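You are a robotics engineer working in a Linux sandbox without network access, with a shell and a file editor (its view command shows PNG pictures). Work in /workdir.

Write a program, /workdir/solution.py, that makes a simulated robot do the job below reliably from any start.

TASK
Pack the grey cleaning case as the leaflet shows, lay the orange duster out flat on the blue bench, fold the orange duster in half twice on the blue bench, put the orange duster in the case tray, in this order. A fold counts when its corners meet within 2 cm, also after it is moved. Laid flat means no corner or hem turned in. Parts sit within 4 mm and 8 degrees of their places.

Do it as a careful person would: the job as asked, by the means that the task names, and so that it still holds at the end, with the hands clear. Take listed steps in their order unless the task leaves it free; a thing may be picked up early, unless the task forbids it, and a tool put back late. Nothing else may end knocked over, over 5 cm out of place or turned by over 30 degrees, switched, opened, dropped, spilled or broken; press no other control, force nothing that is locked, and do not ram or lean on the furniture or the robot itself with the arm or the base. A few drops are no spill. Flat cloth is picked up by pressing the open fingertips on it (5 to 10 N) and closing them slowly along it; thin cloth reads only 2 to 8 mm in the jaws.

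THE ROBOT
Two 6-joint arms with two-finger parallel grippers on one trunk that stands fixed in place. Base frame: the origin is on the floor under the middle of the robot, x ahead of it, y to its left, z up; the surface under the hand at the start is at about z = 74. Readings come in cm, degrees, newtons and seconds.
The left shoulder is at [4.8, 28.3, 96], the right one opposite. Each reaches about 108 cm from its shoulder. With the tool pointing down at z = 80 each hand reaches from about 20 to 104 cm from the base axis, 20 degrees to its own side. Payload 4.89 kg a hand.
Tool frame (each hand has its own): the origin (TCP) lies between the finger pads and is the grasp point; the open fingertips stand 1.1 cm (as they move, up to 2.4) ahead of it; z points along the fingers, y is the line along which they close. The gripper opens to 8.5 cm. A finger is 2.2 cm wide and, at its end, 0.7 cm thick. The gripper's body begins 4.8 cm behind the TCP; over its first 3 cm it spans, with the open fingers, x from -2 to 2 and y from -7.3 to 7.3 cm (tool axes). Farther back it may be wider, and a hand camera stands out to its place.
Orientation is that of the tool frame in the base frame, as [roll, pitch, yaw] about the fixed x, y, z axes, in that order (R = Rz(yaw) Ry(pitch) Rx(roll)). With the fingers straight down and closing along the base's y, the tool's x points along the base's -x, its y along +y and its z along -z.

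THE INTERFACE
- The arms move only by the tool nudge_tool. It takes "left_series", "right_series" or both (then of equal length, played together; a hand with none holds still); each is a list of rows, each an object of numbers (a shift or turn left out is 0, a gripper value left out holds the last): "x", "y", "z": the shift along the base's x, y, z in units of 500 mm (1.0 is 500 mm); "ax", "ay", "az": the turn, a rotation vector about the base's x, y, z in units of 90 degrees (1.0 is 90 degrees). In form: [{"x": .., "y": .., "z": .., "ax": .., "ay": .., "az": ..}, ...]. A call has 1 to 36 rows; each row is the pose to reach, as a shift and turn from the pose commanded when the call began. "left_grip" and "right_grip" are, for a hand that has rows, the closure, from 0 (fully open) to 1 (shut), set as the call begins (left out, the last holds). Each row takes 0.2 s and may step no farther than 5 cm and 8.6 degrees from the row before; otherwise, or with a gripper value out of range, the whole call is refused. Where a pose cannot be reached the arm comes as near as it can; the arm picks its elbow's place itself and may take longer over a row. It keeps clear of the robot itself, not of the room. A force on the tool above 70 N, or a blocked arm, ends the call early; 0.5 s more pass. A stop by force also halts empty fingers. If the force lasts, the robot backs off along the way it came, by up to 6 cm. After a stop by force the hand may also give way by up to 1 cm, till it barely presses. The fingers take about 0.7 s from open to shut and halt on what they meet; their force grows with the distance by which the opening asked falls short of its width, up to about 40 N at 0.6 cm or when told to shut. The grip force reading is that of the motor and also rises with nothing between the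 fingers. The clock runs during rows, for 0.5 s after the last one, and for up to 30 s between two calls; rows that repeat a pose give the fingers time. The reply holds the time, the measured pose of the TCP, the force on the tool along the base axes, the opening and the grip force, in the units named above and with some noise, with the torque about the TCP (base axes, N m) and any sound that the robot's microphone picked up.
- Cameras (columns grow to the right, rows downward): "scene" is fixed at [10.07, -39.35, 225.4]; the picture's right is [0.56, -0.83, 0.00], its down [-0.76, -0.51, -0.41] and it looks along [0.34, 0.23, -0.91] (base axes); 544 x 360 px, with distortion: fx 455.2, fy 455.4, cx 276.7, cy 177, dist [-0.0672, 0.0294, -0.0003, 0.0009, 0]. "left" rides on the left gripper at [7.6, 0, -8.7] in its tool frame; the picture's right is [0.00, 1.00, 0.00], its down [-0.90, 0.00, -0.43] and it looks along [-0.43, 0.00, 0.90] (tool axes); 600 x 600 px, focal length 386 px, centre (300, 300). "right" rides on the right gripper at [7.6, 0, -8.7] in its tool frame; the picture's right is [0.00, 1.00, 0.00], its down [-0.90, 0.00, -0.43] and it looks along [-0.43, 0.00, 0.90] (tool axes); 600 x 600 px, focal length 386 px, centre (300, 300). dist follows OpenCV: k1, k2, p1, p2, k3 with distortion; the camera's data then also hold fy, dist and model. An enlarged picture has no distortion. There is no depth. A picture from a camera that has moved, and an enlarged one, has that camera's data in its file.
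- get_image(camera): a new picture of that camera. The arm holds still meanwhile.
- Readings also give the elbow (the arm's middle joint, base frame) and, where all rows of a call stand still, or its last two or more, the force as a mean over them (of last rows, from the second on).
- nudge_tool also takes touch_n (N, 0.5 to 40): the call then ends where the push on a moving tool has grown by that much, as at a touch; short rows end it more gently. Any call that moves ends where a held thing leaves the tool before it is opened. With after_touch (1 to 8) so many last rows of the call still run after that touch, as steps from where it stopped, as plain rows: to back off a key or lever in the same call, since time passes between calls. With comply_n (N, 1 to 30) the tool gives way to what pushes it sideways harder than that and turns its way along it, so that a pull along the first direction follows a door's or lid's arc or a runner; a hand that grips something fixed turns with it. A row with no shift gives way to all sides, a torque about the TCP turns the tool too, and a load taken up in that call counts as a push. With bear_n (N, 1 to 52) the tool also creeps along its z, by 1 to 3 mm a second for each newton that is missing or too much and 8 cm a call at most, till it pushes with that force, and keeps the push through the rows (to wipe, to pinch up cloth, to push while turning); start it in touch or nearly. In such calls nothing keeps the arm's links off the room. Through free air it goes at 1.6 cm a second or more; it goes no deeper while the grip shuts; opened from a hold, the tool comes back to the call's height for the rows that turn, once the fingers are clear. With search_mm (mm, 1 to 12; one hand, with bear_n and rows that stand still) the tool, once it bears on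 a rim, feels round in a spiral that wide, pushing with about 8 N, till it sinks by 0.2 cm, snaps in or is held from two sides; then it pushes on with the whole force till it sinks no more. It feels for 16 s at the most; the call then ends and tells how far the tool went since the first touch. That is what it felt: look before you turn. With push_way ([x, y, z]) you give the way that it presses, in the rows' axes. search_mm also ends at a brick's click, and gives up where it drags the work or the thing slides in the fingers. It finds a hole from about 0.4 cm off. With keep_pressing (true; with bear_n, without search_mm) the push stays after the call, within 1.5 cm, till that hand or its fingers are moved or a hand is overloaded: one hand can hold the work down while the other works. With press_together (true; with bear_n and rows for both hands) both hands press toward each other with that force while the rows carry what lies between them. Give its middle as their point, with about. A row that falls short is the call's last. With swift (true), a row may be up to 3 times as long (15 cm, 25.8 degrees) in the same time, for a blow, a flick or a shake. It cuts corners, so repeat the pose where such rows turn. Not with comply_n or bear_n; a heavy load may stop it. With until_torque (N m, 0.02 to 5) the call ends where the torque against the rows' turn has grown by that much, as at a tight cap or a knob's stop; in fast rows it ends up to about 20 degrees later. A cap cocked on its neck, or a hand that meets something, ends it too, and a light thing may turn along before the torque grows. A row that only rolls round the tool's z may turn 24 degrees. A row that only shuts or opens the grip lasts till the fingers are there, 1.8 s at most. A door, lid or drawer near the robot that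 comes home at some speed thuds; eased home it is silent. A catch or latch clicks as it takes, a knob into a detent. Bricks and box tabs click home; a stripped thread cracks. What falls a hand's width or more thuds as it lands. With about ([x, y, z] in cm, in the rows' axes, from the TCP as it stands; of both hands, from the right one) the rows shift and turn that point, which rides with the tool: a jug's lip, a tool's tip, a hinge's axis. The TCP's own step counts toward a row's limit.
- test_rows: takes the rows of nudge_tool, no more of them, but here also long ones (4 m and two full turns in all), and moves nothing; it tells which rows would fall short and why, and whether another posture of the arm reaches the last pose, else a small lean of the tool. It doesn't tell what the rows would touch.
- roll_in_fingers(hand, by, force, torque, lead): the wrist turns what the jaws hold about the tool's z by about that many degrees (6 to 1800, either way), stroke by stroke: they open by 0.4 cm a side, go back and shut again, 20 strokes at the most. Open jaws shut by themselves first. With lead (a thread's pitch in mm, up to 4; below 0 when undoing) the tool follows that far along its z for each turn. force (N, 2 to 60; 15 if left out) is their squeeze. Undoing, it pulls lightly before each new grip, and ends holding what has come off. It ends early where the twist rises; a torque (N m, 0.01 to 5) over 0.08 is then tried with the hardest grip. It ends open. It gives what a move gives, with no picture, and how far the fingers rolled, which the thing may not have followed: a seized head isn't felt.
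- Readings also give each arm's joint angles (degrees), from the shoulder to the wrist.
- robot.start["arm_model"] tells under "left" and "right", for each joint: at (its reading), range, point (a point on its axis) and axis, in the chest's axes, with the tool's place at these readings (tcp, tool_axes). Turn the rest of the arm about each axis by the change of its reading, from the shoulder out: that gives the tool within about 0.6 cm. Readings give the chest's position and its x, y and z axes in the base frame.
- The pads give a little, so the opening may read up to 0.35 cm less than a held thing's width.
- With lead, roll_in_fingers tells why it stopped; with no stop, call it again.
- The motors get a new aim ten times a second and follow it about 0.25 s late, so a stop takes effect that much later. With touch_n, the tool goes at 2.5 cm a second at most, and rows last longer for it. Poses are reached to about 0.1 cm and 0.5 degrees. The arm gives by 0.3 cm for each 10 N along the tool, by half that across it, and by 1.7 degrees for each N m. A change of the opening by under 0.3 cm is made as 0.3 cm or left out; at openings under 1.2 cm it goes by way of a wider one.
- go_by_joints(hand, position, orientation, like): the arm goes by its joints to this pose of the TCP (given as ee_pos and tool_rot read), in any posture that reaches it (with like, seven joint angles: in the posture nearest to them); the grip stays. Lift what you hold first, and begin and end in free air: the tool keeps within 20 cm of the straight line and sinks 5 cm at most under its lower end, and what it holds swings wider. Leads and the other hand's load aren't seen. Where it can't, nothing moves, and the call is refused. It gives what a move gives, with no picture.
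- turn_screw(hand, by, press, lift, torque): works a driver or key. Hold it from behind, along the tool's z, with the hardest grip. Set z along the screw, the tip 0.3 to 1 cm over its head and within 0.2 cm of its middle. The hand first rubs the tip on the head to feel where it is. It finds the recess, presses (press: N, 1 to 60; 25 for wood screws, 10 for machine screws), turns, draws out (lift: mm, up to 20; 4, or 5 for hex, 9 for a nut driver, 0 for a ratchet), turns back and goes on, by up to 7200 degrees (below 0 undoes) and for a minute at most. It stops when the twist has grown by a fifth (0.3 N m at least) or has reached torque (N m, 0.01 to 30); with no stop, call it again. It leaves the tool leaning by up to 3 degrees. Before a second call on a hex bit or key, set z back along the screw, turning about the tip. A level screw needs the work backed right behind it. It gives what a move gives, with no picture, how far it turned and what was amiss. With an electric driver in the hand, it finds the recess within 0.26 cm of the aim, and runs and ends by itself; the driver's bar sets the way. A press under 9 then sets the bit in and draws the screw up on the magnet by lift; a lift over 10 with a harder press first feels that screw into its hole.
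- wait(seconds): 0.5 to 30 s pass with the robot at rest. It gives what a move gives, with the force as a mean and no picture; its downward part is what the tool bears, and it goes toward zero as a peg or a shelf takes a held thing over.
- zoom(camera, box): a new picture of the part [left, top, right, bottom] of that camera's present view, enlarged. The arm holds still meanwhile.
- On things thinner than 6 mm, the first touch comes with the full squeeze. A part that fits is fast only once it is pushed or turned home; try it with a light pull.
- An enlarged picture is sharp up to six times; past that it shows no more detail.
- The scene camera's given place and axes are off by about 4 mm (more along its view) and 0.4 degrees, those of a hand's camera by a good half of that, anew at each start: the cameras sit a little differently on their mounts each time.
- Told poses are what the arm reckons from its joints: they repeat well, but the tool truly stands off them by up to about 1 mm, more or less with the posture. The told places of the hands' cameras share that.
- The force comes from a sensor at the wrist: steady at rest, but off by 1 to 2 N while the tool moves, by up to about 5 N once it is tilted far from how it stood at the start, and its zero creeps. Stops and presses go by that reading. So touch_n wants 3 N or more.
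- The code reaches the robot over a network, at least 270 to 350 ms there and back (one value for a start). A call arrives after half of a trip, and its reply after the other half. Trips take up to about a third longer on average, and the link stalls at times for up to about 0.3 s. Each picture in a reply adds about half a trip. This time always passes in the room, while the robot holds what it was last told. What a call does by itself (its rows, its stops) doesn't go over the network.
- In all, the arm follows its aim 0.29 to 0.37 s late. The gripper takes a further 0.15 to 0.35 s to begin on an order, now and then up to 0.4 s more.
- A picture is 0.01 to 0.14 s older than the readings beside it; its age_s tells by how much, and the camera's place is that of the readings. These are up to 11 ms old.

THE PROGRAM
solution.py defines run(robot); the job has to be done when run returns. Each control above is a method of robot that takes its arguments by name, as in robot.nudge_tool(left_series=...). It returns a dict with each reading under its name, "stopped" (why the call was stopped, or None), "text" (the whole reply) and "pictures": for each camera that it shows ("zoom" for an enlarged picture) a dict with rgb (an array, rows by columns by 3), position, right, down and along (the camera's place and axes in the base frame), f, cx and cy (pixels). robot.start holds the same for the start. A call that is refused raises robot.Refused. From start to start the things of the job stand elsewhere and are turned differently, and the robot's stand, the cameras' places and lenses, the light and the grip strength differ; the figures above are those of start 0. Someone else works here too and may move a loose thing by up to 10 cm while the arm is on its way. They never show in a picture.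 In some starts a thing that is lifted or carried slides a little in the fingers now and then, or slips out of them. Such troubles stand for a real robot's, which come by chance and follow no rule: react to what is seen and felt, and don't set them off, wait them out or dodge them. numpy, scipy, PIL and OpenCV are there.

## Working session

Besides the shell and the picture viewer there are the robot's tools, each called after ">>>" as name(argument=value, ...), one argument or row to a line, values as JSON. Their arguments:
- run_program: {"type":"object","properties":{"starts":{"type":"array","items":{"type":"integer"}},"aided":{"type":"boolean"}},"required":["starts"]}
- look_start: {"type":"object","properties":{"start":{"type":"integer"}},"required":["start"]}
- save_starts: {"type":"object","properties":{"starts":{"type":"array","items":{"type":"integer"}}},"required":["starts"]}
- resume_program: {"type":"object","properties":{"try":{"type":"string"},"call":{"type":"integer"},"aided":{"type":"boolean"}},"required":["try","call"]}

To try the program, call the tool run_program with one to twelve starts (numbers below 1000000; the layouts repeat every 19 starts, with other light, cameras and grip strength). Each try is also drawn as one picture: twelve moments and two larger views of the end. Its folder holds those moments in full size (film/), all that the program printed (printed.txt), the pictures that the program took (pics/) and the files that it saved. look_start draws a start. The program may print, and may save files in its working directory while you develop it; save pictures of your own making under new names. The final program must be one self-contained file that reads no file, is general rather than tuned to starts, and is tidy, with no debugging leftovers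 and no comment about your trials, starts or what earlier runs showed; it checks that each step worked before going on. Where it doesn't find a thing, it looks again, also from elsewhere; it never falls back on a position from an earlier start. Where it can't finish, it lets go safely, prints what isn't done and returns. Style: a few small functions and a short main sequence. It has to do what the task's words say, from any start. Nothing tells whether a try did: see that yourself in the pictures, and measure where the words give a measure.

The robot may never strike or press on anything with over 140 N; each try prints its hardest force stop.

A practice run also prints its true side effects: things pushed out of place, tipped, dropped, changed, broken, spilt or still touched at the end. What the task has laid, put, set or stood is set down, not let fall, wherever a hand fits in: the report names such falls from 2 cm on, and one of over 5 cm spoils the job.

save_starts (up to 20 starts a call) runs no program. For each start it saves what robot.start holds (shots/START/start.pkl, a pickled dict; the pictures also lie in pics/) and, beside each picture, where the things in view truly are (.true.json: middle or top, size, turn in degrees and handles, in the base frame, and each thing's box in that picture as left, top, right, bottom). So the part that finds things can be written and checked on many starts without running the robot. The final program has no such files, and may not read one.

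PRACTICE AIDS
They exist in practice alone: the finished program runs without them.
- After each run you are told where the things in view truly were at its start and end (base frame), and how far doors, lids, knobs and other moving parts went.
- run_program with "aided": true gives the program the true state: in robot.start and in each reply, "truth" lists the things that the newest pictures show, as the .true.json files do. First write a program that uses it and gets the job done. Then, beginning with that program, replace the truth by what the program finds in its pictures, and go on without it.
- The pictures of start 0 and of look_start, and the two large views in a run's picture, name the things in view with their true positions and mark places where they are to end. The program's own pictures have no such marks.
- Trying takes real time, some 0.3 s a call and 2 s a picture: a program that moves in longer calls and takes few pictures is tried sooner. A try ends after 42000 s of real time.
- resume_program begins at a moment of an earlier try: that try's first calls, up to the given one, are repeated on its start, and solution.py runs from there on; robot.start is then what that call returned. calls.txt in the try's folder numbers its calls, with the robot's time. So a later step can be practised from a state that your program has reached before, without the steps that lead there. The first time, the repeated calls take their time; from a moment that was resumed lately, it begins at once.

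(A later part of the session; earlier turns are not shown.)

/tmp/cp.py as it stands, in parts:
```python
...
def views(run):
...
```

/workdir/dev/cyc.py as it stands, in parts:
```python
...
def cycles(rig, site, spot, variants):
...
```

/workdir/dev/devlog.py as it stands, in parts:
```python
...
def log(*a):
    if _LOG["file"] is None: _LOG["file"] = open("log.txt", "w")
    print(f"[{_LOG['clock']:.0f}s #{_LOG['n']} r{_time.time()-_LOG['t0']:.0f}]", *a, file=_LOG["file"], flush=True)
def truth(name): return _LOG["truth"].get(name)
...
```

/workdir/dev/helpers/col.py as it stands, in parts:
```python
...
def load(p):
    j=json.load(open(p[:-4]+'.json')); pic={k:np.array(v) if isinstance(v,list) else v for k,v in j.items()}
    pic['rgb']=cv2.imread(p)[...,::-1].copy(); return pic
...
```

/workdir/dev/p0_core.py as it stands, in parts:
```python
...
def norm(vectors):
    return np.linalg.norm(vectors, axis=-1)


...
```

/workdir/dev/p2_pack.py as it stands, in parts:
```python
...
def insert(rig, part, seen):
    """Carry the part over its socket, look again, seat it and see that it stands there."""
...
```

```bash
cd /workdir; cat > /tmp/off.py <<'E'
import sys,json,glob,numpy as np
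np.set_printoptions(suppress=True,linewidth=200,precision=1)
for tag in sys.argv[1:]:
  D=[]
  for run in sorted(glob.glob(f'/workdir/runs/{tag}_*')):
    try: rows=[json.loads(l) for l in open(run+'/cycles.jsonl')]
    except FileNotFoundError: continue
    for cyc in sorted({r['cycle'] for r in rows}):
        S={r['stage']:r for r in rows if r['cycle']==cyc}
        if 'two' not in S or S['two']['pairs']<6: continue
        t=np.array(S['turned']['corners']); c=np.array(S['two']['corners']); f=np.array(S['flat']['corners']); o=np.array(S['one']['corners'])
        top=np.argsort(t[:,0])[:2]; bot=np.argsort(t[:,0])[2:]
        up=lambda p:sorted(p,key=lambda i:-f[i,0])   # far corner of the flat cloth first
        top,bot=up(top),up(bot)
        d=c[top].mean(0)-c[bot].mean(0); D.append(d)
        print(run.split('start')[1],cyc,S['two']['opt'].get('inset'),'top-bottom',d,'| bottom far-near',c[bot[0]]-c[bot[1]],'was',t[bot[0]]-t[bot[1]],'| top far-near',c[top[0]]-c[top[1]],'was',t[top[0]]-t[top[1]],'bottom moved',c[bot].mean(0)-t[bot].mean(0))
  print(tag,np.mean(D,0).round(2).tolist(),np.std(D,0).round(2).tolist())
E
python3 /tmp/off.py 071 072; cp /tmp/off.py dev/helpers/
```

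```text
11 0 4.0 top-bottom [-0.1 -0.3  1.4] | bottom far-near [-0.3  0.2 -0.1] was [-0.3  0.2  0. ] | top far-near [ 0.5 -0.3  0.4] was [-0.9 -0.1 -0.4] bottom moved [ 1.2 -0.2  0.1]
18 0 4.0 top-bottom [ 0.9 -0.4  0.4] | bottom far-near [-0.2 -0.1 -0.2] was [-0.2  0.  -0.8] | top far-near [ 0.  -0.3  0.4] was [-0.1 -0.4 -0.7] bottom moved [ 0.4  0.  -0.3]
5 0 4.0 top-bottom [ 0.6 -0.5  0.3] | bottom far-near [-0.5 -0.1 -0.1] was [-0.5  0.  -0.1] | top far-near [0.1 0.1 0.3] was [-0.5  0.  -1. ] bottom moved [0.8 0.2 0. ]
6 0 4.0 top-bottom [ 0.5 -0.8  0.8] | bottom far-near [-0.2  0.2 -0.3] was [-0.3  0.4 -0.8] | top far-near [0.1 0.2 1. ] was [-0.4  0.  -1.4] bottom moved [ 0.8  0.2 -0.2]
8 0 4.0 top-bottom [ 0.6 -1.8  0.4] | bottom far-near [-0.2  0.  -0.2] was [-0.1  0.1 -0.3] | top far-near [0.  2.9 0.7] was [-0.2  0.2 -1.8] bottom moved [ 0.3  0.2 -0.1]
071 [0.51, -0.76, 0.67] [0.33, 0.52, 0.42]
0 0 6.2 top-bottom [-0.6  1.2 -0.1] | bottom far-near [ 0.3  0.  -0.3] was [ 0.5 -0.1 -0.2] | top far-near [-0.7  0.   0.2] was [ 0.3 -0.1  0. ] bottom moved [ 1.9 -0.4  0.1]
39 0 6.2 top-bottom [0.6 0.5 0.3] | bottom far-near [-0.4  0.2 -0.1] was [-0.4  0.2 -0.4] | top far-near [ 0.2 -0.3  0.5] was [-0.5 -0.5 -0.8] bottom moved [ 0.7  0.5 -0.8]
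39 1 4.0 top-bottom [-0.4  1.   1. ] | bottom far-near [-0.3  0.1 -0.1] was [-0.7 -0.5 -0.6] | top far-near [-0.4 -0.3  0.7] was [ 0.1 -0.1 -0.3] bottom moved [ 1.8  0.2 -0.9]
41 0 4.0 top-bottom [-0.8  1.3  0.7] | bottom far-near [ 0.1  0.  -0.8] was [ 0.2  0.1 -0.9] | top far-near [-0.6  0.2  0.1] was [ 0.6  0.1 -1. ] bottom moved [ 1.8 -0.3 -0. ]
43 0 6.2 top-bottom [-0.7  0.7  0.5] | bottom far-near [ 0.  -0.1 -0.3] was [ 0.2  0.  -0.5] | top far-near [-1.  0.  0.] was [ 0.3  0.1 -0.1] bottom moved [ 3.3 -0.2 -0.3]
44 0 4.0 top-bottom [-0.4  1.2  0.1] | bottom far-near [-0.4  0.1 -0.2] was [-0.4  0.2 -0.2] | top far-near [ 0.  -0.1  0.4] was [-0.3 -0.2 -0.6] bottom moved [ 1.  -0.1 -0.1]
44 1 6.2 top-bottom [-1.4  1.4  0.6] | bottom far-near [ 0.1  0.  -0.3] was [ 0.2  0.  -0.3] | top far-near [-0.7  0.   0.7] was [ 0.6 -0.1 -0.5] bottom moved [ 2.2 -0.2  0. ]
46 0 6.2 top-bottom [-0.1  1.   0.8] | bottom far-near [ 0.3  0.  -0.2] was [ 0.3  0.  -0.2] | top far-near [-0.2 -0.1  1.1] was [ 0.6  0.1 -1.5] bottom moved [ 1.4 -0.1  0. ]
47 0 6.2 top-bottom [-0.6  1.4  0.5] | bottom far-near [-0.1 -0.1 -0.4] was [-0.1  0.1 -0.9] | top far-near [-0.5  0.   0. ] was [ 0.2 -0.1 -0.2] bottom moved [ 0.8 -0.1 -0.5]
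47 1 4.0 top-bottom [-1.2  0.7  0.9] | bottom far-near [ 0.1  0.3 -0.8] was [ 0.6  0.3 -1.1] | top far-near [-0.9 -1.1  1.4] was [ 0.1  0.  -0.1] bottom moved [ 1.5 -0.2  0. ]
49 0 6.2 top-bottom [0.2 1.1 0.3] | bottom far-near [-0.4 -0.2 -0.4] was [-0.4  0.1 -1. ] | top far-near [0. 0. 1.] was [-0.4  0.2 -1.7] bottom moved [ 2.1 -0.9 -0.3]
50 0 4.0 top-bottom [-0.3  2.  -0.2] | bottom far-near [-1.3 -0.8 -0.3] was [-0.9 -0.4 -0.6] | top far-near [-0.2  0.   0.2] was [-0.2 -0.1 -0.5] bottom moved [ 1.5 -0.4 -0.8]
55 0 4.0 top-bottom [-0.6  1.1  0.3] | bottom far-near [-0.2 -0.2 -0.1] was [-0.2 -0.2 -0.1] | top far-near [-0.2  0.3  0.7] was [-0.7  0.5 -1.8] bottom moved [ 1.3 -0.1  0. ]
56 0 6.2 top-bottom [-1.   1.1  0.5] | bottom far-near [ 0.1 -0.2 -0.1] was [ 0.6 -0.2 -0.1] | top far-near [-0.9  0.   1. ] was [ 0.4  0.1 -0.5] bottom moved [ 1.5 -0.1 -0.4]
56 1 4.0 top-bottom [-1.   1.3  1. ] | bottom far-near [ 0.4 -0.3 -0.1] was [ 0.7 -0.3 -0.3] | top far-near [-1.2  0.   0.5] was [ 0.3 -0.1 -0.3] bottom moved [ 1.5 -0.2 -0.1]
072 [-0.56, 1.12, 0.47] [0.5, 0.36, 0.36]
```

```bash
cd /workdir; cat > /tmp/dn.py <<'E'
import sys,re,glob,json,numpy as np
np.set_printoptions(suppress=True,linewidth=220,precision=1)
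for tag in sys.argv[1:]:
  for run in sorted(glob.glob(f'/workdir/runs/{tag}_*')):
    T={}
    for b in ('\n'+open(run+'/texts.txt').read()).split('\n#')[1:]: T[int(b.split()[0])]=b
    tr={}
    for l in open(run+'/truth.jsonl'):
        n,t=json.loads(l); d=[x for x in t if x['name']=='orange duster']
        if d: tr[n]=np.array(d[0]['own_corners'])
    L=open(run+'/log.txt').read().split('\n')
    for i,l in enumerate(L):
        if '] down' in l:
            n=int(re.search(r'#(\d+)',l)[1]); g=lambda n,k:eval(re.search(k+r': (.*)',T[n])[1])
            back=[x for x in L[:i] if '] back' in x][-1].split('back')[1].split()[0]
            near=np.argsort(tr[n-3][:,0])
            print(run.split('start')[1],n,'back',back,'Fz',[(g(k,'left_force')[2],g(k,'right_force')[2]) for k in (n,n+1)],'x bot',np.array([tr[k][near[2:],0].mean() for k in range(n-3,n+5) if k in tr]),'top',np.array([tr[k][near[:2],0].mean() for k in range(n,n+5) if k in tr]),'y t-b',np.array([tr[k][near[:2],1].mean()-tr[k][near[2:],1].mean() for k in range(n-3,n+5) if k in tr]))
E
python3 /tmp/dn.py 071 072; cp /tmp/dn.py dev/helpers/
```

```text
11 408 back 40 Fz [(5.2, 2.5), (1.3, 3.0)] x bot [72.4 72.1 72.1 73.1 73.4 73.7 73.7 73.7] top [72.2 72.3 73.5 73.5 73.5] y t-b [-0.4 -0.2 -0.2 -0.1 -0.6 -0.4 -0.3 -0.3]
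18 233 back 40 Fz [(3.3, -3.3), (5.9, -1.2)] x bot [61.9 61.8 61.8 62.2 62.6 62.8 62.8 62.8] top [62.2 62.9 63.7 63.7 63.7] y t-b [-0.3 -0.4 -0.4 -0.5 -0.7 -0.5 -0.4 -0.4]
5 243 back 30 Fz [(2.7, 1.0), (2.7, 2.7)] x bot [71.9 71.9 72.  73.  73.2 73.2 73.2 73.2] top [72.2 72.9 73.8 73.8 73.8] y t-b [-1.3 -1.3 -0.7 -0.8 -0.9 -0.5 -0.5 -0.5]
6 353 back 25 Fz [(2.4, 2.1), (0.2, 2.6)] x bot [77.2 76.7 76.7 77.9 78.1 78.  78.  78. ] top [76.8 77.2 78.5 78.5 78.5] y t-b [-1.6 -1.8 -1.  -0.8 -1.  -0.8 -0.8 -0.8]
8 262 back 30 Fz [(4.6, 1.9), (0.5, 3.4)] x bot [76.8 76.8 76.8 77.5 77.8 77.7 77.7 77.7] top [76.8 77.4 78.3 78.3 78.3] y t-b [-2.2 -2.2 -1.9 -1.8 -2.  -1.8 -1.8 -1.8]
0 278 back 40 Fz [(1.3, 1.5), (2.6, 2.7)] x bot [62.5 62.  62.4 64.  64.2 64.3 64.4 64.4] top [62.5 63.4 63.8 63.9 63.9] y t-b [-0.4 -0.4  0.8  1.2  1.   1.2  1.2  1.2]
0 425 back 40 Fz [(0.8, 1.7), (2.5, 1.4)] x bot [62.3 62.2 62.4 63.2 63.2 63.2 63.2 63.2] top [58.  58.  58.2 58.3 58.3] y t-b [ 1.3  1.3 -3.  -2.8 -2.8 -2.8 -2.9 -2.9]
39 299 back 40 Fz [(0.7, 1.4), (1.7, 1.5)] x bot [62.4 61.3 61.6 62.5 62.8 63.1 63.1 63.1] top [62.2 63.  63.7 63.7 63.7] y t-b [-0.3 -0.8  0.2  0.2  0.4  0.5  0.5  0.5]
39 534 back 40 Fz [(2.0, 0.2), (1.8, 1.7)] x bot [62.  61.5 61.5 63.  63.6 63.8 63.9 63.9] top [61.8 62.5 63.5 63.5 63.5] y t-b [ 0.1 -0.   1.   1.4  1.   0.9  1.   1. ]
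41 280 back 40 Fz [(1.9, 1.7), (3.2, 3.5)] x bot [67.  66.6 66.6 68.1 68.5 68.8 68.8 68.8] top [66.3 67.  68.  68.  68. ] y t-b [-0.2 -0.3  0.8  1.2  1.2  1.3  1.3  1.3]
43 445 back 35 Fz [(2.7, -1.5), (2.8, 1.6)] x bot [72.5 72.3 72.4 73.9 74.2 75.8 75.8 75.8] top [72.5 73.1 75.1 75.1 75.1] y t-b [-0.9 -1.   0.2  0.4  0.3  0.7  0.7  0.7]
44 342 back 30 Fz [(4.8, 0.8), (-1.6, 3.1)] x bot [76.5 76.5 76.6 77.8 78.  78.  78.  78. ] top [76.2 77.  77.6 77.6 77.6] y t-b [-0.3 -0.3  0.7  1.1  1.1  1.2  1.2  1.2]
44 596 back 30 Fz [(2.5, 1.7), (1.5, 3.3)] x bot [77.2 77.1 77.3 78.9 79.1 79.3 79.3 79.3] top [76.2 76.8 77.9 77.9 77.9] y t-b [-0.4 -0.3  1.2  1.5  1.5  1.5  1.4  1.4]
46 270 back 30 Fz [(4.0, 1.5), (1.5, 1.6)] x bot [77.6 77.2 77.4 78.7 78.9 78.9 78.9 78.9] top [77.7 78.  78.8 78.8 78.8] y t-b [-0.2 -0.3  0.4  0.8  0.8  0.9  1.   1. ]
47 299 back 40 Fz [(4.6, 3.4), (3.3, 4.6)] x bot [57.8 57.5 57.5 58.2 58.4 58.7 58.7 58.7] top [57.2 57.6 58.1 58.  58. ] y t-b [1.9 2.1 1.6 1.3 1.3 1.4 1.4 1.4]
47 498 back 40 Fz [(3.8, 2.8), (2.8, 4.3)] x bot [57.8 57.8 57.6 58.1 58.4 59.2 59.2 59.2] top [56.6 57.  58.  58.  58. ] y t-b [4.7 4.8 1.5 0.2 0.6 0.7 0.7 0.7]
49 460 back 40 Fz [(3.8, 1.7), (4.0, 1.9)] x bot [72.2 72.2 72.2 73.1 73.4 73.6 74.7 74.7] top [73.  73.4 73.9 74.9 74.9] y t-b [0.4 0.3 0.6 0.8 0.9 1.  1.1 1.1]
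50 354 back 40 Fz [(3.6, -2.2), (4.9, -0.7)] x bot [66.8 66.7 66.8 67.9 68.2 68.3 68.3 68.3] top [67.  67.7 68.  68.  68. ] y t-b [0.4 0.8 1.5 1.9 2.  2.  2.  2. ]
55 405 back 40 Fz [(2.8, 1.6), (2.6, 4.0)] x bot [62.  61.8 61.9 63.2 63.4 63.6 63.6 63.6] top [61.8 62.5 63.  63.  63. ] y t-b [-0.  -0.1  0.8  1.   1.   1.2  1.1  1.1]
56 311 back 40 Fz [(-1.1, 0.6), (-1.0, 1.4)] x bot [62.3 62.  62.1 63.4 63.6 63.8 63.8 63.8] top [62.2 62.5 62.8 62.8 62.8] y t-b [-0.2 -0.2  0.8  0.8  1.   1.1  1.1  1.1]
56 473 back 40 Fz [(0.0, 0.6), (-0.1, 1.5)] x bot [62.  61.8 61.9 63.  63.2 63.5 63.5 63.5] top [61.  61.8 62.5 62.5 62.5] y t-b [-0.2 -0.1  0.9  1.2  1.3  1.3  1.3  1.3]
```

```bash
cd /workdir; cat > /tmp/cz.py <<'E'
import sys,json,glob,cv2,numpy as np
sys.path.insert(0,'/tmp'); import cp
tag,stage,out=sys.argv[1:4]; size=300; span=9; ims=[]
for run in sorted(glob.glob(f'/workdir/runs/{tag}_*')):
    try: rows=[json.loads(l) for l in open(run+'/cycles.jsonl')]
    except FileNotFoundError: continue
    V={n:p for n,p,t in cp.views(run.split('/')[-1])}
    for r in rows:
        if r['stage']==stage and r['pairs']>=3:
            p=V[r['call']]; c=np.array(r['corners']); m=np.median(c,axis=0)
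            j=json.load(open(p[:-4]+'.json')); im=cv2.imread(p); A=np.array([j['right'],j['down'],j['along']]); pos=np.array(j['position'])
            def px(P):
                L=(P-pos)@A.T; return np.stack([j['cx']-.5+j['f']*L[...,0]/L[...,2],j['cy']-.5+j['f']*L[...,1]/L[...,2]],-1)
            o=px(m); s=np.linalg.norm(px(m+[0,1,0])-o)*span/size
            M=np.array([[s,0,o[0]-s*size/2],[0,s,o[1]-s*size/2]])
            t=cv2.warpAffine(im,M,(size,size),flags=cv2.INTER_CUBIC|cv2.WARP_INVERSE_MAP)
            for k,q in enumerate(c): cv2.circle(t,tuple(np.round((px(q)-o)/s+size/2).astype(int).tolist()),2,[(0,0,255),(0,160,0),(255,0,0),(0,0,0)][k],-1)
            cv2.putText(t,f"{run.split('start')[1]}.{r['cycle']} {r['miss']} z{(c[:,2]-74).round(1).tolist()}",(2,12),0,0.42,(255,255,255),1); ims.append(t)
cols=5
while len(ims)%cols: ims.append(0*ims[0])
cv2.imwrite(f'/workdir/view/{out}.png',np.vstack([np.hstack(ims[i:i+cols]) for i in range(0,len(ims),cols)]))
E
python3 /tmp/cz.py 072 two a; cp /tmp/cz.py dev/helpers/
```

```text
(no output)
```

View /workdir/view/a.png

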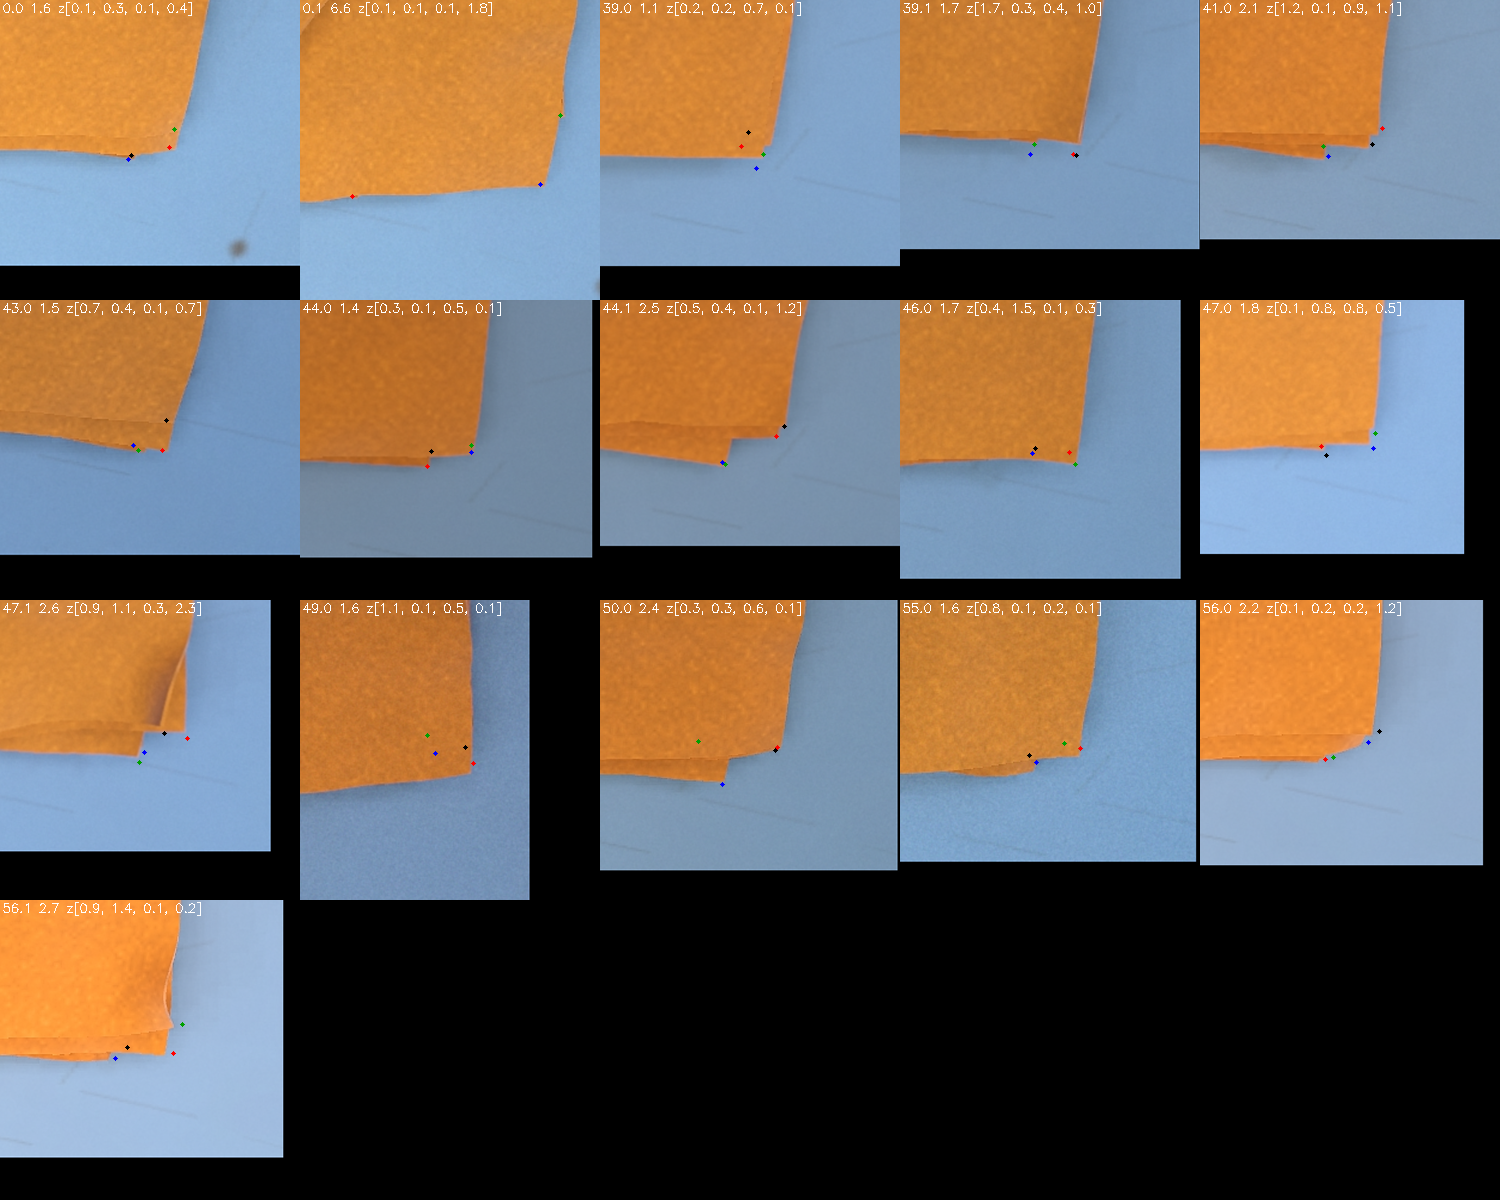

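```bash
cd /workdir; cat dev/offline.py; cat > /tmp/ft.py <<'E'
import sys,json,glob,re,cv2,numpy as np
sys.path.insert(0,'/tmp'); import cp
src=''.join(open('/workdir/dev/'+f).read() for f in ('p0_core.py','p1_see.py','p2_pack.py','p3_cloth.py','p4_fold.py'))
S={}; exec(src,S); S['log']=lambda *a:None
np.set_printoptions(suppress=True,linewidth=220,precision=1)
def pic(p):
    j=json.load(open(p[:-4]+'.json')); j={k:np.array(v) if isinstance(v,list) else v for k,v in j.items()}; j['rgb']=cv2.imread(p)[...,::-1]; return j
def records(tag,stages):
  for run in sorted(glob.glob(f'/workdir/runs/{tag}_*')):
    try: rows=[json.loads(l) for l in open(run+'/cycles.jsonl')]
    except FileNotFoundError: continue
    V=cp.views(run.split('/')[-1])
    m=re.search(r'PACKED (\[.*?\]) (\[.*\])',open(run+'/log.txt').read()); mount=np.array(eval(m[2]))
    tint=S['bench_tint'](pic([p for n,p,t in V if 'right' in p][4])['rgb'])
    for r in rows:
        if r['stage'] in stages:
            wide=[p for n,p,t in V if n<=r['call'] and 'zoom' not in p][-1]; zoom=[p for n,p,t in V if n<=r['call']][-1]
            yield run.split('start')[1],r,S['View'](pic(wide),tint,mount,[]),S['View'](pic(zoom),tint,mount,[])
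if __name__=='__main__':
  for stage in sys.argv[2].split(','):
    out=[]
    for tag in sys.argv[1].split(','):
      for name,r,wide,zoom in records(tag,[stage]):
        d,whole=S['trace'](wide,74.2 if stage!='tray' else 74.6)
        f=S['frame_sides'](d)[:2]
        out.append((r['miss'],f"{stage} {tag} {name}.{r['cycle']} miss {r['miss']} frame {np.sort(f)} lacks {np.sort(S['lacks'](d))} area {d.area:.0f} fill {d.area/f.prod():.3f} top {r['top']-74:.1f}"))
    for _,l in sorted(out): print(l)
E
python3 /tmp/ft.py 071,072 one,turned,two,tray; cp /tmp/ft.py dev/helpers/
```

```text
import json,pickle,glob,time,re,sys,os
def build(*names):
    g={"log":lambda *a:print(*a) if os.environ.get("V") else None,"cloth_truth":lambda:None,"truth":lambda n:None}
    for n in names: exec(compile(open('/workdir/dev/'+n).read(),n,'exec'),g)
    return g
globals().update(build(*[n for n in ('p0_core.py','p1_see.py','p2_pack.py','p3_cloth.py','p4_fold.py') if os.path.exists('/workdir/dev/'+n)]))
from geo import load
PAL=np.array([(0,0,0),(200,160,120),(0,0,255),(0,200,0),(0,230,230),(255,255,255),(255,0,0),(80,80,80),(20,70,140),(0,140,255),(150,150,150)],np.uint8)
class Fake:
    def __init__(s,start): s.start=start
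def view_of(path,gap=8.5,tint=None,mount=None,cam=None):
    p=load(path)
    d=os.path.dirname(path)
    ax=np.array([p['right'],p['down'],p['along']])
    T=np.array([[0,1,0],[-0.902,0,-0.431],[-0.431,0,0.902]])
    R=Rotation.from_matrix(ax.T@T); pos=p['position']-R.apply([7.6,0,-8.7])
    cam=cam or ('left' if 'left' in os.path.basename(path) else 'right')
    rig=Rig.__new__(Rig); rig.state={'h_ee_pos':pos,'h_tool_rot':R.as_euler('xyz',degrees=True),'h_finger_gap':gap}
    if tint is None: tint=bench_tint(load(d+f'/000_{cam}')['rgb'] if os.path.exists(d+f'/000_{cam}.json') else p['rgb'])
    return View(p,tint,np.zeros(6) if mount is None else mount,rig.hulls('h'))
one 072 44.1 miss 0.4 frame [14.7 29.9] lacks [0.2 0.4 0.4 0.4] area 425 fill 0.970 top 0.8
one 072 43.0 miss 0.5 frame [14.6 29.9] lacks [0.2 0.3 0.3 0.4] area 427 fill 0.980 top 0.9
one 072 46.0 miss 0.5 frame [14.7 29.6] lacks [0.2 0.3 0.4 0.4] area 426 fill 0.977 top 0.8
one 072 0.0 miss 0.6 frame [14.7 30. ] lacks [0.2 0.4 0.4 0.4] area 429 fill 0.971 top 0.9
one 072 40.0 miss 0.6 frame [14.6 30. ] lacks [0.2 0.4 0.4 0.5] area 428 fill 0.973 top 1.1
one 072 44.0 miss 0.6 frame [14.7 29.9] lacks [0.4 0.4 0.5 0.8] area 429 fill 0.973 top 1.7
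one 072 56.0 miss 0.6 frame [14.7 29.9] lacks [0.1 0.4 0.4 0.5] area 426 fill 0.967 top 1.4
one 071 18.0 miss 0.8 frame [14.6 29.8] lacks [0.2 0.4 0.4 0.5] area 426 fill 0.979 top 0.9
one 072 56.1 miss 0.8 frame [14.7 29.8] lacks [0.1 0.4 0.5 0.7] area 429 fill 0.975 top 1.2
one 071 6.0 miss 0.9 frame [14.7 30.1] lacks [0.3 0.5 0.5 1.2] area 431 fill 0.971 top 1.6
one 072 39.0 miss 0.9 frame [14.8 30.1] lacks [0.6 0.6 0.7 0.8] area 431 fill 0.965 top 1.8
one 072 41.0 miss 0.9 frame [14.7 29.7] lacks [0.3 0.3 0.3 0.4] area 426 fill 0.974 top 1.0
one 072 47.0 miss 0.9 frame [14.7 29.8] lacks [0.3 0.3 0.4 0.5] area 425 fill 0.974 top 1.2
one 071 11.0 miss 1.0 frame [14.6 29.9] lacks [0.2 0.3 0.4 0.5] area 424 fill 0.971 top 1.2
one 072 39.1 miss 1.0 frame [14.6 29.9] lacks [0.3 0.3 0.4 0.6] area 425 fill 0.977 top 1.5
one 071 5.0 miss 1.2 frame [14.7 29.7] lacks [0.4 0.4 0.4 0.4] area 422 fill 0.969 top 1.1
one 072 50.0 miss 1.2 frame [14.8 30. ] lacks [0.2 0.4 0.4 0.7] area 431 fill 0.971 top 1.6
one 072 47.1 miss 1.3 frame [14.7 29.8] lacks [0.2 0.4 0.5 0.5] area 425 fill 0.970 top 1.3
one 072 49.0 miss 1.7 frame [14.7 29.8] lacks [0.2 0.4 0.5 0.6] area 428 fill 0.978 top 1.5
one 071 8.0 miss 1.8 frame [14.6 29.9] lacks [0.1 0.3 0.4 0.5] area 426 fill 0.978 top 1.7
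one 072 55.0 miss 2.0 frame [14.8 29.8] lacks [0.3 0.3 0.5 0.5] area 429 fill 0.975 top 1.8
one 072 0.1 miss 6.8 frame [15.7 31.1] lacks [0.5 1.3 1.6 2.6] area 439 fill 0.899 top 2.6
turned 072 0.0 miss 0.5 frame [14.8 29.8] lacks [0.2 0.4 0.5 0.6] area 428 fill 0.969 top 0.9
turned 072 40.0 miss 0.5 frame [14.9 29.7] lacks [0.4 0.7 0.8 1.4] area 419 fill 0.946 top 1.9
turned 072 43.0 miss 0.5 frame [15.  30.1] lacks [0.3 0.3 0.3 0.7] area 429 fill 0.948 top 0.9
turned 072 56.0 miss 0.6 frame [14.9 29.8] lacks [0.2 0.3 0.3 0.6] area 427 fill 0.961 top 1.3
turned 072 44.0 miss 0.7 frame [14.8 29.9] lacks [0.4 0.4 0.6 0.7] area 426 fill 0.963 top 0.7
turned 071 18.0 miss 0.8 frame [15. 30.] lacks [0.2 0.3 0.6 0.8] area 427 fill 0.950 top 0.9
turned 072 44.1 miss 0.8 frame [14.9 29.8] lacks [0.3 0.5 0.6 0.7] area 423 fill 0.952 top 0.8
turned 072 56.1 miss 0.8 frame [14.8 29.9] lacks [0.2 0.4 0.6 0.9] area 427 fill 0.965 top 1.3
turned 072 47.0 miss 0.9 frame [14.9 29.9] lacks [0.2 0.3 0.4 0.4] area 429 fill 0.965 top 1.2
turned 071 11.0 miss 1.0 frame [14.9 30.1] lacks [0.3 0.4 0.6 0.7] area 429 fill 0.956 top 1.2
turned 072 39.1 miss 1.0 frame [14.8 30.1] lacks [0.3 0.3 0.3 0.5] area 430 fill 0.964 top 1.5
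turned 071 5.0 miss 1.1 frame [14.9 30. ] lacks [0.3 0.4 0.6 0.7] area 423 fill 0.948 top 0.9
turned 072 39.0 miss 1.1 frame [14.9 30.1] lacks [0.5 0.5 0.6 0.7] area 430 fill 0.958 top 1.1
turned 072 41.0 miss 1.2 frame [14.9 29.6] lacks [0.3 0.4 0.4 0.5] area 427 fill 0.967 top 1.0
turned 072 50.0 miss 1.2 frame [15.  30.2] lacks [0.2 0.3 0.6 0.7] area 435 fill 0.961 top 1.5
turned 072 47.1 miss 1.3 frame [14.7 29.8] lacks [0.3 0.3 0.5 1.1] area 422 fill 0.962 top 1.5
turned 071 6.0 miss 1.5 frame [14.7 30.2] lacks [0.4 0.5 0.6 1.1] area 431 fill 0.967 top 1.6
turned 072 46.0 miss 1.6 frame [14.8 29.9] lacks [0.3 0.4 0.5 0.7] area 427 fill 0.963 top 0.9
turned 071 8.0 miss 1.8 frame [14.8 30. ] lacks [0.2 0.4 0.5 0.7] area 428 fill 0.963 top 1.3
turned 072 49.0 miss 1.8 frame [14.8 30. ] lacks [0.2 0.4 0.5 0.6] area 430 fill 0.968 top 1.1
turned 072 55.0 miss 2.0 frame [14.8 29.8] lacks [0.3 0.3 0.4 0.7] area 427 fill 0.971 top 1.5
turned 072 0.1 miss 6.6 frame [15.3 31.3] lacks [0.5 0.7 1.6 2.5] area 437 fill 0.911 top 2.7
two 071 5.0 miss 1.1 frame [14.8 15.2] lacks [0.2 0.3 0.3 0.7] area 216 fill 0.964 top 1.9
two 072 39.0 miss 1.1 frame [15.1 15.4] lacks [0.3 0.4 0.6 0.9] area 222 fill 0.957 top 1.9
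two 071 18.0 miss 1.3 frame [14.8 15.3] lacks [0.2 0.3 0.4 0.9] area 217 fill 0.956 top 2.0
two 072 44.0 miss 1.4 frame [15.  15.7] lacks [0.4 0.7 0.8 1. ] area 223 fill 0.942 top 1.7
two 072 43.0 miss 1.5 frame [14.7 15.3] lacks [0.1 0.2 0.3 0.4] area 220 fill 0.976 top 1.5
two 072 0.0 miss 1.6 frame [15.2 15.9] lacks [0.6 0.8 0.8 1. ] area 226 fill 0.933 top 1.7
two 072 49.0 miss 1.6 frame [15.1 15.7] lacks [0.2 0.5 0.6 1.2] area 226 fill 0.955 top 1.8
two 072 55.0 miss 1.6 frame [15.1 16. ] lacks [0.6 0.8 0.9 0.9] area 228 fill 0.944 top 1.7
two 072 39.1 miss 1.7 frame [14.9 15.8] lacks [0.2 0.5 0.7 0.8] area 225 fill 0.960 top 1.7
two 072 46.0 miss 1.7 frame [15.3 15.8] lacks [0.4 0.5 0.8 1.1] area 226 fill 0.938 top 1.5
two 071 11.0 miss 1.8 frame [14.9 15.3] lacks [0.3 0.4 0.5 0.6] area 217 fill 0.951 top 2.2
two 071 6.0 miss 1.8 frame [15.1 15.3] lacks [0.2 0.3 0.9 1. ] area 218 fill 0.940 top 2.5
two 072 47.0 miss 1.8 frame [15.  16.1] lacks [0.5 0.5 1.  1.1] area 226 fill 0.939 top 1.5
two 072 41.0 miss 2.1 frame [15.1 16.1] lacks [0.6 0.8 0.8 0.8] area 227 fill 0.932 top 1.7
two 072 56.0 miss 2.2 frame [15. 16.] lacks [0.6 0.6 0.7 1. ] area 224 fill 0.933 top 2.0
two 072 50.0 miss 2.4 frame [15.  16.1] lacks [0.6 0.7 0.7 1.2] area 228 fill 0.947 top 1.5
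two 072 44.1 miss 2.5 frame [14.9 16. ] lacks [0.4 0.5 0.6 1.1] area 225 fill 0.946 top 1.8
two 072 47.1 miss 2.6 frame [15.1 15.7] lacks [0.5 0.6 0.7 1. ] area 224 fill 0.945 top 2.3
two 072 56.1 miss 2.7 frame [14.9 15.9] lacks [0.4 0.5 0.6 0.8] area 224 fill 0.945 top 1.9
two 071 8.0 miss 3.3 frame [14.9 15.3] lacks [0.3 0.4 0.5 0.5] area 217 fill 0.951 top 2.1
two 072 0.1 miss 6.6 frame [16.  17.1] lacks [0.5 1.1 1.9 2.1] area 237 fill 0.868 top 3.5
tray 071 5.0 miss 1.0 frame [15.2 15.4] lacks [0.4 0.4 0.6 0.7] area 222 fill 0.947 top 1.8
tray 072 39.0 miss 1.1 frame [15.3 15.4] lacks [0.4 0.6 0.7 0.9] area 225 fill 0.949 top 2.3
tray 071 18.0 miss 1.3 frame [15.3 15.4] lacks [0.3 0.4 0.6 0.8] area 223 fill 0.947 top 2.0
tray 071 6.0 miss 1.5 frame [15.3 15.3] lacks [0.4 0.5 0.8 0.8] area 225 fill 0.958 top 3.3
tray 072 43.0 miss 1.6 frame [15.  15.4] lacks [0.3 0.4 0.5 0.6] area 221 fill 0.956 top 2.0
tray 072 46.0 miss 1.6 frame [15.3 15.6] lacks [0.4 0.6 0.6 0.8] area 228 fill 0.955 top 1.9
tray 072 0.0 miss 1.9 frame [15.2 16.3] lacks [0.3 0.6 0.8 1. ] area 231 fill 0.933 top 2.0
tray 072 39.1 miss 1.9 frame [15.2 15.9] lacks [0.5 0.6 0.7 0.9] area 229 fill 0.949 top 2.1
tray 072 55.0 miss 1.9 frame [15.2 16. ] lacks [0.7 0.7 0.7 0.9] area 231 fill 0.945 top 1.9
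tray 071 11.0 miss 2.2 frame [15.1 15.3] lacks [0.4 0.5 0.5 0.6] area 220 fill 0.957 top 2.5
tray 072 56.0 miss 2.4 frame [15.1 15.4] lacks [0.3 0.4 0.6 0.8] area 223 fill 0.959 top 2.5
tray 072 41.0 miss 2.6 frame [15.3 16.5] lacks [0.7 0.7 0.8 1.1] area 232 fill 0.919 top 2.5
tray 072 56.1 miss 2.6 frame [15.  15.9] lacks [0.3 0.5 0.8 0.9] area 225 fill 0.943 top 2.2
tray 072 44.1 miss 2.7 frame [15.2 16. ] lacks [0.5 0.5 0.8 1.3] area 229 fill 0.945 top 2.4
tray 071 8.0 miss 3.2 frame [15.3 15.5] lacks [0.2 0.3 0.5 1.1] area 227 fill 0.955 top 2.4
tray 072 47.1 miss 4.2 frame [17.9 23.6] lacks [1.3 2.1 5.  7.1] area 283 fill 0.671 top 5.4
tray 072 44.0 miss 7.0 frame [16.1 16.4] lacks [0.9 0.9 1.9 3.4] area 218 fill 0.826 top 4.2
tray 072 50.0 miss 7.0 frame [16.2 16.2] lacks [0.9 1.4 1.8 3.5] area 219 fill 0.831 top 4.7
tray 072 49.0 miss 7.3 frame [15.7 16.5] lacks [0.6 0.9 1.6 3.1] area 222 fill 0.859 top 3.8
tray 072 0.1 miss 7.8 frame [15.9 21.3] lacks [1.8 2.2 5.  5.5] area 258 fill 0.761 top 5.0
```

```bash
cd /workdir; sed -n 1,110p dev/p1_see.py; grep -n "def shows_seated" -A14 dev/p1_see.py; grep -il "moved\|someone" runs/07[012]_*/printed.txt | head; cat runs/072_start0/printed.txt | head -20
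```

```text
# ---------------------------------------------------------------- the parts and the case

# sections: (from, to, radius, colours) up from the foot; mark: its telling colour and that colour's height;
# socket: its place along the row; hole: the socket's half widths; hold: the fingertips' height on it.
Part = namedtuple("Part", "name sections mark socket hole hold")
CAN, TUBE, JAR, BRUSH, BOTTLE, VIAL = PARTS = (
    Part("contact cleaner can", ((0, 9.1, 2.25, (RED,)), (9.1, 9.55, 2.2, (WHITE,)), (9.55, 12.45, 2.05, (RED,))),
         (RED, 8.0), 9.65, (2.35, 2.35), 7.5),
    Part("swab tube", ((0, 7.6, 1.25, (GREEN,)), (7.6, 8.8, 1.36, (WHITE,))),
         (GREEN, 3.8), 5.05, (1.35, 1.35), 6.2),
    Part("polish jar", ((0, 4.2, 2.0, (YELLOW,)), (4.2, 5.5, 2.08, (DARK, WHITE))),
         (YELLOW, 2.1), 0.7, (2.1, 2.1), 3.5),
    Part("dusting brush", ((0, 8.5, 0.65, (DARK,)), (8.5, 10.05, 0.6, (WHITE, DARK)), (10.05, 12.2, 0.5, (YELLOW,))),
         (YELLOW, 11.1), -3.3, (0.7, 0.9), 7.0),
    Part("spirit bottle", ((0, 5.7, 1.7, (WHITE,)), (5.7, 8.2, 0.9, (BLUE,))),
         (BLUE, 7.3), -6.9, (1.8, 1.8), 3.7),
    Part("dial oil vial", ((0, 5.1, 0.85, (BROWN, DARK, ORANGE)), (5.1, 7.8, 0.63, (DARK,))),
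         (BROWN, 4.2), -10.6, (0.94, 0.94), 3.6),
)
CASE_SIZE, TRAY_SIZE = np.array([28.0, 25.0]), np.array([20.0, 24.2])
CASE_TOP, SOCKET_FLOOR, TRAY_FLOOR = BENCH_Z + 3.6, BENCH_Z + 0.55, BENCH_Z + 0.4
SOCKET_ROW, TRAY_MIDDLE = 10.3, -3.6

# Where a part is: the middle of its foot and the direction to its cap.
Place = namedtuple("Place", "foot axis")


def length(part):
    return part.sections[-1][1]


def radius(part):
    return 0.8 if part is BRUSH else max(section[2] for section in part.sections)


def stands(place):
    return place.axis[2] > 0.7


def middle(part, place):
    return place.foot + place.axis * length(part) / 2


def either_way(part, place):
    """The place, and for a lying part also the same place end for end."""
    return [place] if stands(place) else [place, Place(place.foot + place.axis * length(part), -place.axis)]


def solids(part, place, extra=0.0):
    """The rim points of each of the part's sections."""
    first = unit(np.cross(place.axis, [0.1, 0.2, 0.3]))
    rim = ring(24)[:, :2] @ np.array([first, np.cross(place.axis, first)])
    return [np.concatenate([place.foot + level * place.axis + (size + extra) * rim
                            for level in (low - extra, high + extra)]) for low, high, size, _ in part.sections]


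def colour_worth(colours):
    """What each colour counts where a section of these colours should show."""
    worth = np.zeros(GREY + 1)
    worth[[BENCH, GREY]] = -0.4, 0.2 if DARK in colours else -0.6
    worth[list(colours)] = 1
    return worth


def likeness(view, part, place):
    """How well the picture shows the part there (up to 1), and how much of it is in view."""
    bodies = solids(part, place)
    outline = view.pixels(np.concatenate(bodies))
    halo = max(int(0.35 * view.focal / norm(view.position - place.foot)), 5)
    low = np.maximum(outline.min(axis=0) - halo - 1, 0).astype(int)
    high = np.minimum(outline.max(axis=0) + halo + 2, view.colours.shape[::-1]).astype(int)
    if (high - low < 3).any():
        return 0.0, 0.0
    seen = view.colours[low[1]:high[1], low[0]:high[0]]
    drawn = np.zeros_like(seen)
    level = (view.position - place.foot) @ place.axis
    for index in np.argsort([-abs(level - (section[0] + section[1]) / 2) for section in part.sections]):
        view.fill(drawn, bodies[index], index + 2, low)
    fringe, around = (cv2.dilate(drawn, np.ones((2 * size + 1,) * 2, np.uint8)) > 0 for size in (1, halo))
    drawn[around & ~fringe] = 1
    counts = np.bincount((drawn * 11 + seen).ravel(), minlength=55).reshape(5, 11)[1:len(bodies) + 2]
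    counts[:, UNSEEN] = 0
    areas = counts.sum(axis=1) + 1e-6
    right = np.array([row @ colour_worth(section[3]) for row, section in zip(counts[1:], part.sections)])
    weights = areas[1:] ** 0.5
    alone = counts[0, [BENCH, GREY]].sum() / areas[0]
    score = (right / areas[1:]) @ weights / weights.sum() * (0.15 + 0.85 * alone)
    return score, min(areas[1:].sum() / cv2.contourArea(cv2.convexHull(outline.astype(np.float32))), 1.0)


def joint_likeness(views, part, place):
    scores, shares = np.transpose([likeness(view, part, place) for view in views])
    return scores @ shares / max(shares.sum(), 0.7)


def best_likeness(views, part, place):
    """The joint likeness, allowing each camera to be off by a few millimetres."""
    shifts = [Place(place.foot + [x, y, 0], place.axis) for x, y in product((-0.3, -0.15, 0, 0.15, 0.3), repeat=2)]
    scores, shares = np.transpose([max(likeness(view, part, shifted) for shifted in shifts) for view in views])
    return scores @ shares / max(shares.sum(), 0.7)


def fit_part(views, part, place, halvings, free=False):
    """Move a guessed place over the bench, or `free` in space, till it fits best; returns score and place."""
    centre = middle(part, place)

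    def placed(values):
        axis = Rotation.from_rotvec(values[3:], degrees=True).apply(place.axis)
        return Place(centre + values[:3] - axis * length(part) / 2, axis)
164:def shows_seated(view, case, part):
165-    """Whether the part's telling colour shows above its socket."""
166-    colour, level = part.mark
167-    level = max(level, CASE_TOP - SOCKET_FLOOR + 0.6)
168-    size = next(size for _, high, size, _ in part.sections if high > level)
169-    flank = seat(case, part).foot + level * UP + 0.9 * size * ring(24)
170-    share = np.mean(view.sample(view.colours, flank + [[[0, 0, -0.3]], [[0, 0, 0]], [[0, 0, 0.3]]]) == colour)
171-    log(f"seated {part.name} {share:.2f}")
172-    return share > 0.08
173-
174-
175-def socket_rims(parts):
176-    """Points on the sockets' rims, from the case's middle, and their outward directions."""
177-    points, outward = [], []
178-    for part in parts:
not done: the duster does not lie flat
```

```bash
cd /workdir; cat > /tmp/mv.py <<'E'
import glob,json,numpy as np,re
for run in sorted(glob.glob('/workdir/runs/0*')):
    try: f=open(run+'/truth.jsonl')
    except FileNotFoundError: continue
    last={}; ev=[]
    for l in f:
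        try: n,t=json.loads(l)
        except Exception: continue
        for x in t:
            if x['name'] in('grey cleaning case','leaflet') or 'leaf' in x['name']:
                c=np.array(x.get('centre') or x.get('top'))
                if x['name'] in last and np.linalg.norm(c-last[x['name']])>1.0: ev.append((x['name'],n,(c-last[x['name']]).round(1).tolist()))
                last[x['name']]=c
    if ev: print(run.split('/')[-1],ev[:4])
E
python3 /tmp/mv.py; grep -h "not where it was" runs/0*/log.txt | wc -l; python3 - <<'E'
import json
n,t=json.loads(open('/workdir/runs/072_start0/truth.jsonl').readline())
for x in t: print(str(x)[:420])
E
```

```text
005_start0 [('grey cleaning case', 39, [4.6, 0.5, 0.0])]
005_start7 [('grey cleaning case', 152, [0.9, -1.2, 0.0])]
007_start0 [('grey cleaning case', 47, [-1.1, -2.3, 0.0]), ('grey cleaning case', 96, [0.8, 4.5, 0.0])]
007_start10 [('grey cleaning case', 85, [0.4, 11.1, 0.0])]
007_start5 [('grey cleaning case', 54, [0.5, 2.9, 0.0])]
027_start3 [('grey cleaning case', 54, [-5.0, 0.1, 0.0])]
045_start36 [('grey cleaning case', 66, [-0.7, 10.3, 0.0])]
071_start0 [('grey cleaning case', 76, [4.3, -15.3, 0.0])]
072_start0 [('grey cleaning case', 464, [-1.0, 1.1, 0.0]), ('grey cleaning case', 474, [1.2, -1.7, 0.0])]
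7
{'name': 'contact cleaner can', 'centre': [36.7, 38.3, 80.2], 'size': [4.5, 4.5, 12.5], 'yaw': 99.0, 'tilt': 0, 'foot_top_z': [74.0, 86.5]}
{'name': 'swab tube', 'centre': [36.3, 12.9, 78.4], 'size': [2.7, 2.7, 8.8], 'yaw': 127.0, 'tilt': 0, 'foot_top_z': [74.0, 82.8]}
{'name': 'polish jar', 'centre': [40.7, -2.4, 76.7], 'size': [4.2, 4.2, 5.5], 'yaw': -133.0, 'tilt': 0, 'foot_top_z': [74.0, 79.5]}
{'name': 'dusting brush', 'centre': [48.4, 22.5, 74.8], 'size': [1.7, 1.2, 12.2], 'yaw': -128.0, 'tilt': 90, 'foot_top_z': [73.9, 75.7]}
{'name': 'spirit bottle', 'centre': [43.9, 13.0, 78.1], 'size': [3.4, 3.4, 8.2], 'yaw': -72.0, 'tilt': 0, 'foot_top_z': [74.0, 82.2]}
{'name': 'dial oil vial', 'centre': [49.8, -7.9, 77.9], 'size': [1.7, 1.7, 7.8], 'yaw': -105.0, 'tilt': 0, 'foot_top_z': [74.0, 81.8]}
{'name': 'orange duster', 'centre': [60.5, 20.9, 75.8], 'corners': [[55.3, 13.0, 74.1], [58.6, 10.0, 74.9], [68.5, 30.1, 74.2], [64.9, 32.6, 76.1]], 'top_z': 79.0, 'own_corners': [[56.3, 20.9, 74.1], [57.4, 9.4, 74.7], [54.6, 17.8, 76.2], [69.0, 28.7, 74.1]], 'lies_open': 0.22}
{'name': 'blue bench', 'top': [69.8, -13.5, 74.0], 'size': [122.0, 68.0], 'yaw': -90.0}
{'name': 'case tray', 'top': [49.7, -44.0, 74.4], 'size': [24.2, 20.0], 'yaw': -90.0}
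{'name': 'grey cleaning case', 'centre': [53.3, -44.0, 75.8], 'size': [25.0, 28.0, 3.6], 'yaw': -90.0, 'tilt': 0, 'foot_top_z': [74.0, 77.6]}
{'name': 'leaflet', 'centre': [87.8, -42.9, 87.3], 'size': [42.0, 19.3, 26.5], 'yaw': -101.0, 'tilt': 0, 'foot_top_z': [74.0, 100.5]}
```

```bash
cd /workdir/dev; cp p4_fold.py old_p4_c11.txt; cp p3_cloth.py old_p3_c11.txt; sed -n 110,364p p1_see.py | grep -n "def in_case" -A40 | head -90
```

```text
39:def in_case(case, points):
40-    """Base-frame places of points given from the case's middle; case is (x, y, yaw)."""
41-    return turn("z", case[2]).apply(points) + at(case, 0)
42-
43-
44-def over_case(case, points, size=CASE_SIZE, centre=0.0):
45-    """Whether the points lie over the case, or over another rectangle of it."""
46-    local = (np.asarray(points)[..., :2] - case[:2]) @ turn("z", case[2]).as_matrix()[:2, :2]
47-    return (abs(local - [centre, 0]) < size / 2).all(axis=-1)
48-
49-
50-def seat(case, part):
51-    """The part's place in its socket."""
52-    return Place(in_case(case, [SOCKET_ROW, part.socket, SOCKET_FLOOR]), UP)
53-
54-
55-def shows_seated(view, case, part):
56-    """Whether the part's telling colour shows above its socket."""
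57-    colour, level = part.mark
58-    level = max(level, CASE_TOP - SOCKET_FLOOR + 0.6)
59-    size = next(size for _, high, size, _ in part.sections if high > level)
60-    flank = seat(case, part).foot + level * UP + 0.9 * size * ring(24)
61-    share = np.mean(view.sample(view.colours, flank + [[[0, 0, -0.3]], [[0, 0, 0]], [[0, 0, 0.3]]]) == colour)
62-    log(f"seated {part.name} {share:.2f}")
63-    return share > 0.08
64-
65-
66-def socket_rims(parts):
67-    """Points on the sockets' rims, from the case's middle, and their outward directions."""
68-    points, outward = [], []
69-    for part in parts:
70-        if part is BRUSH:
71-            normals = np.repeat(ring(4), 3, axis=0)
72-            offsets = normals * [*part.hole, 0] + np.cross(UP, normals) * np.tile([-0.35, 0, 0.35], 4)[:, None]
73-        else:
74-            normals = ring(40)
75-            offsets = normals * part.hole[0]
76-        points.append(offsets + [SOCKET_ROW, part.socket, CASE_TOP])
77-        outward.append(normals)
78-    return np.concatenate(points), np.concatenate(outward)
79-
```

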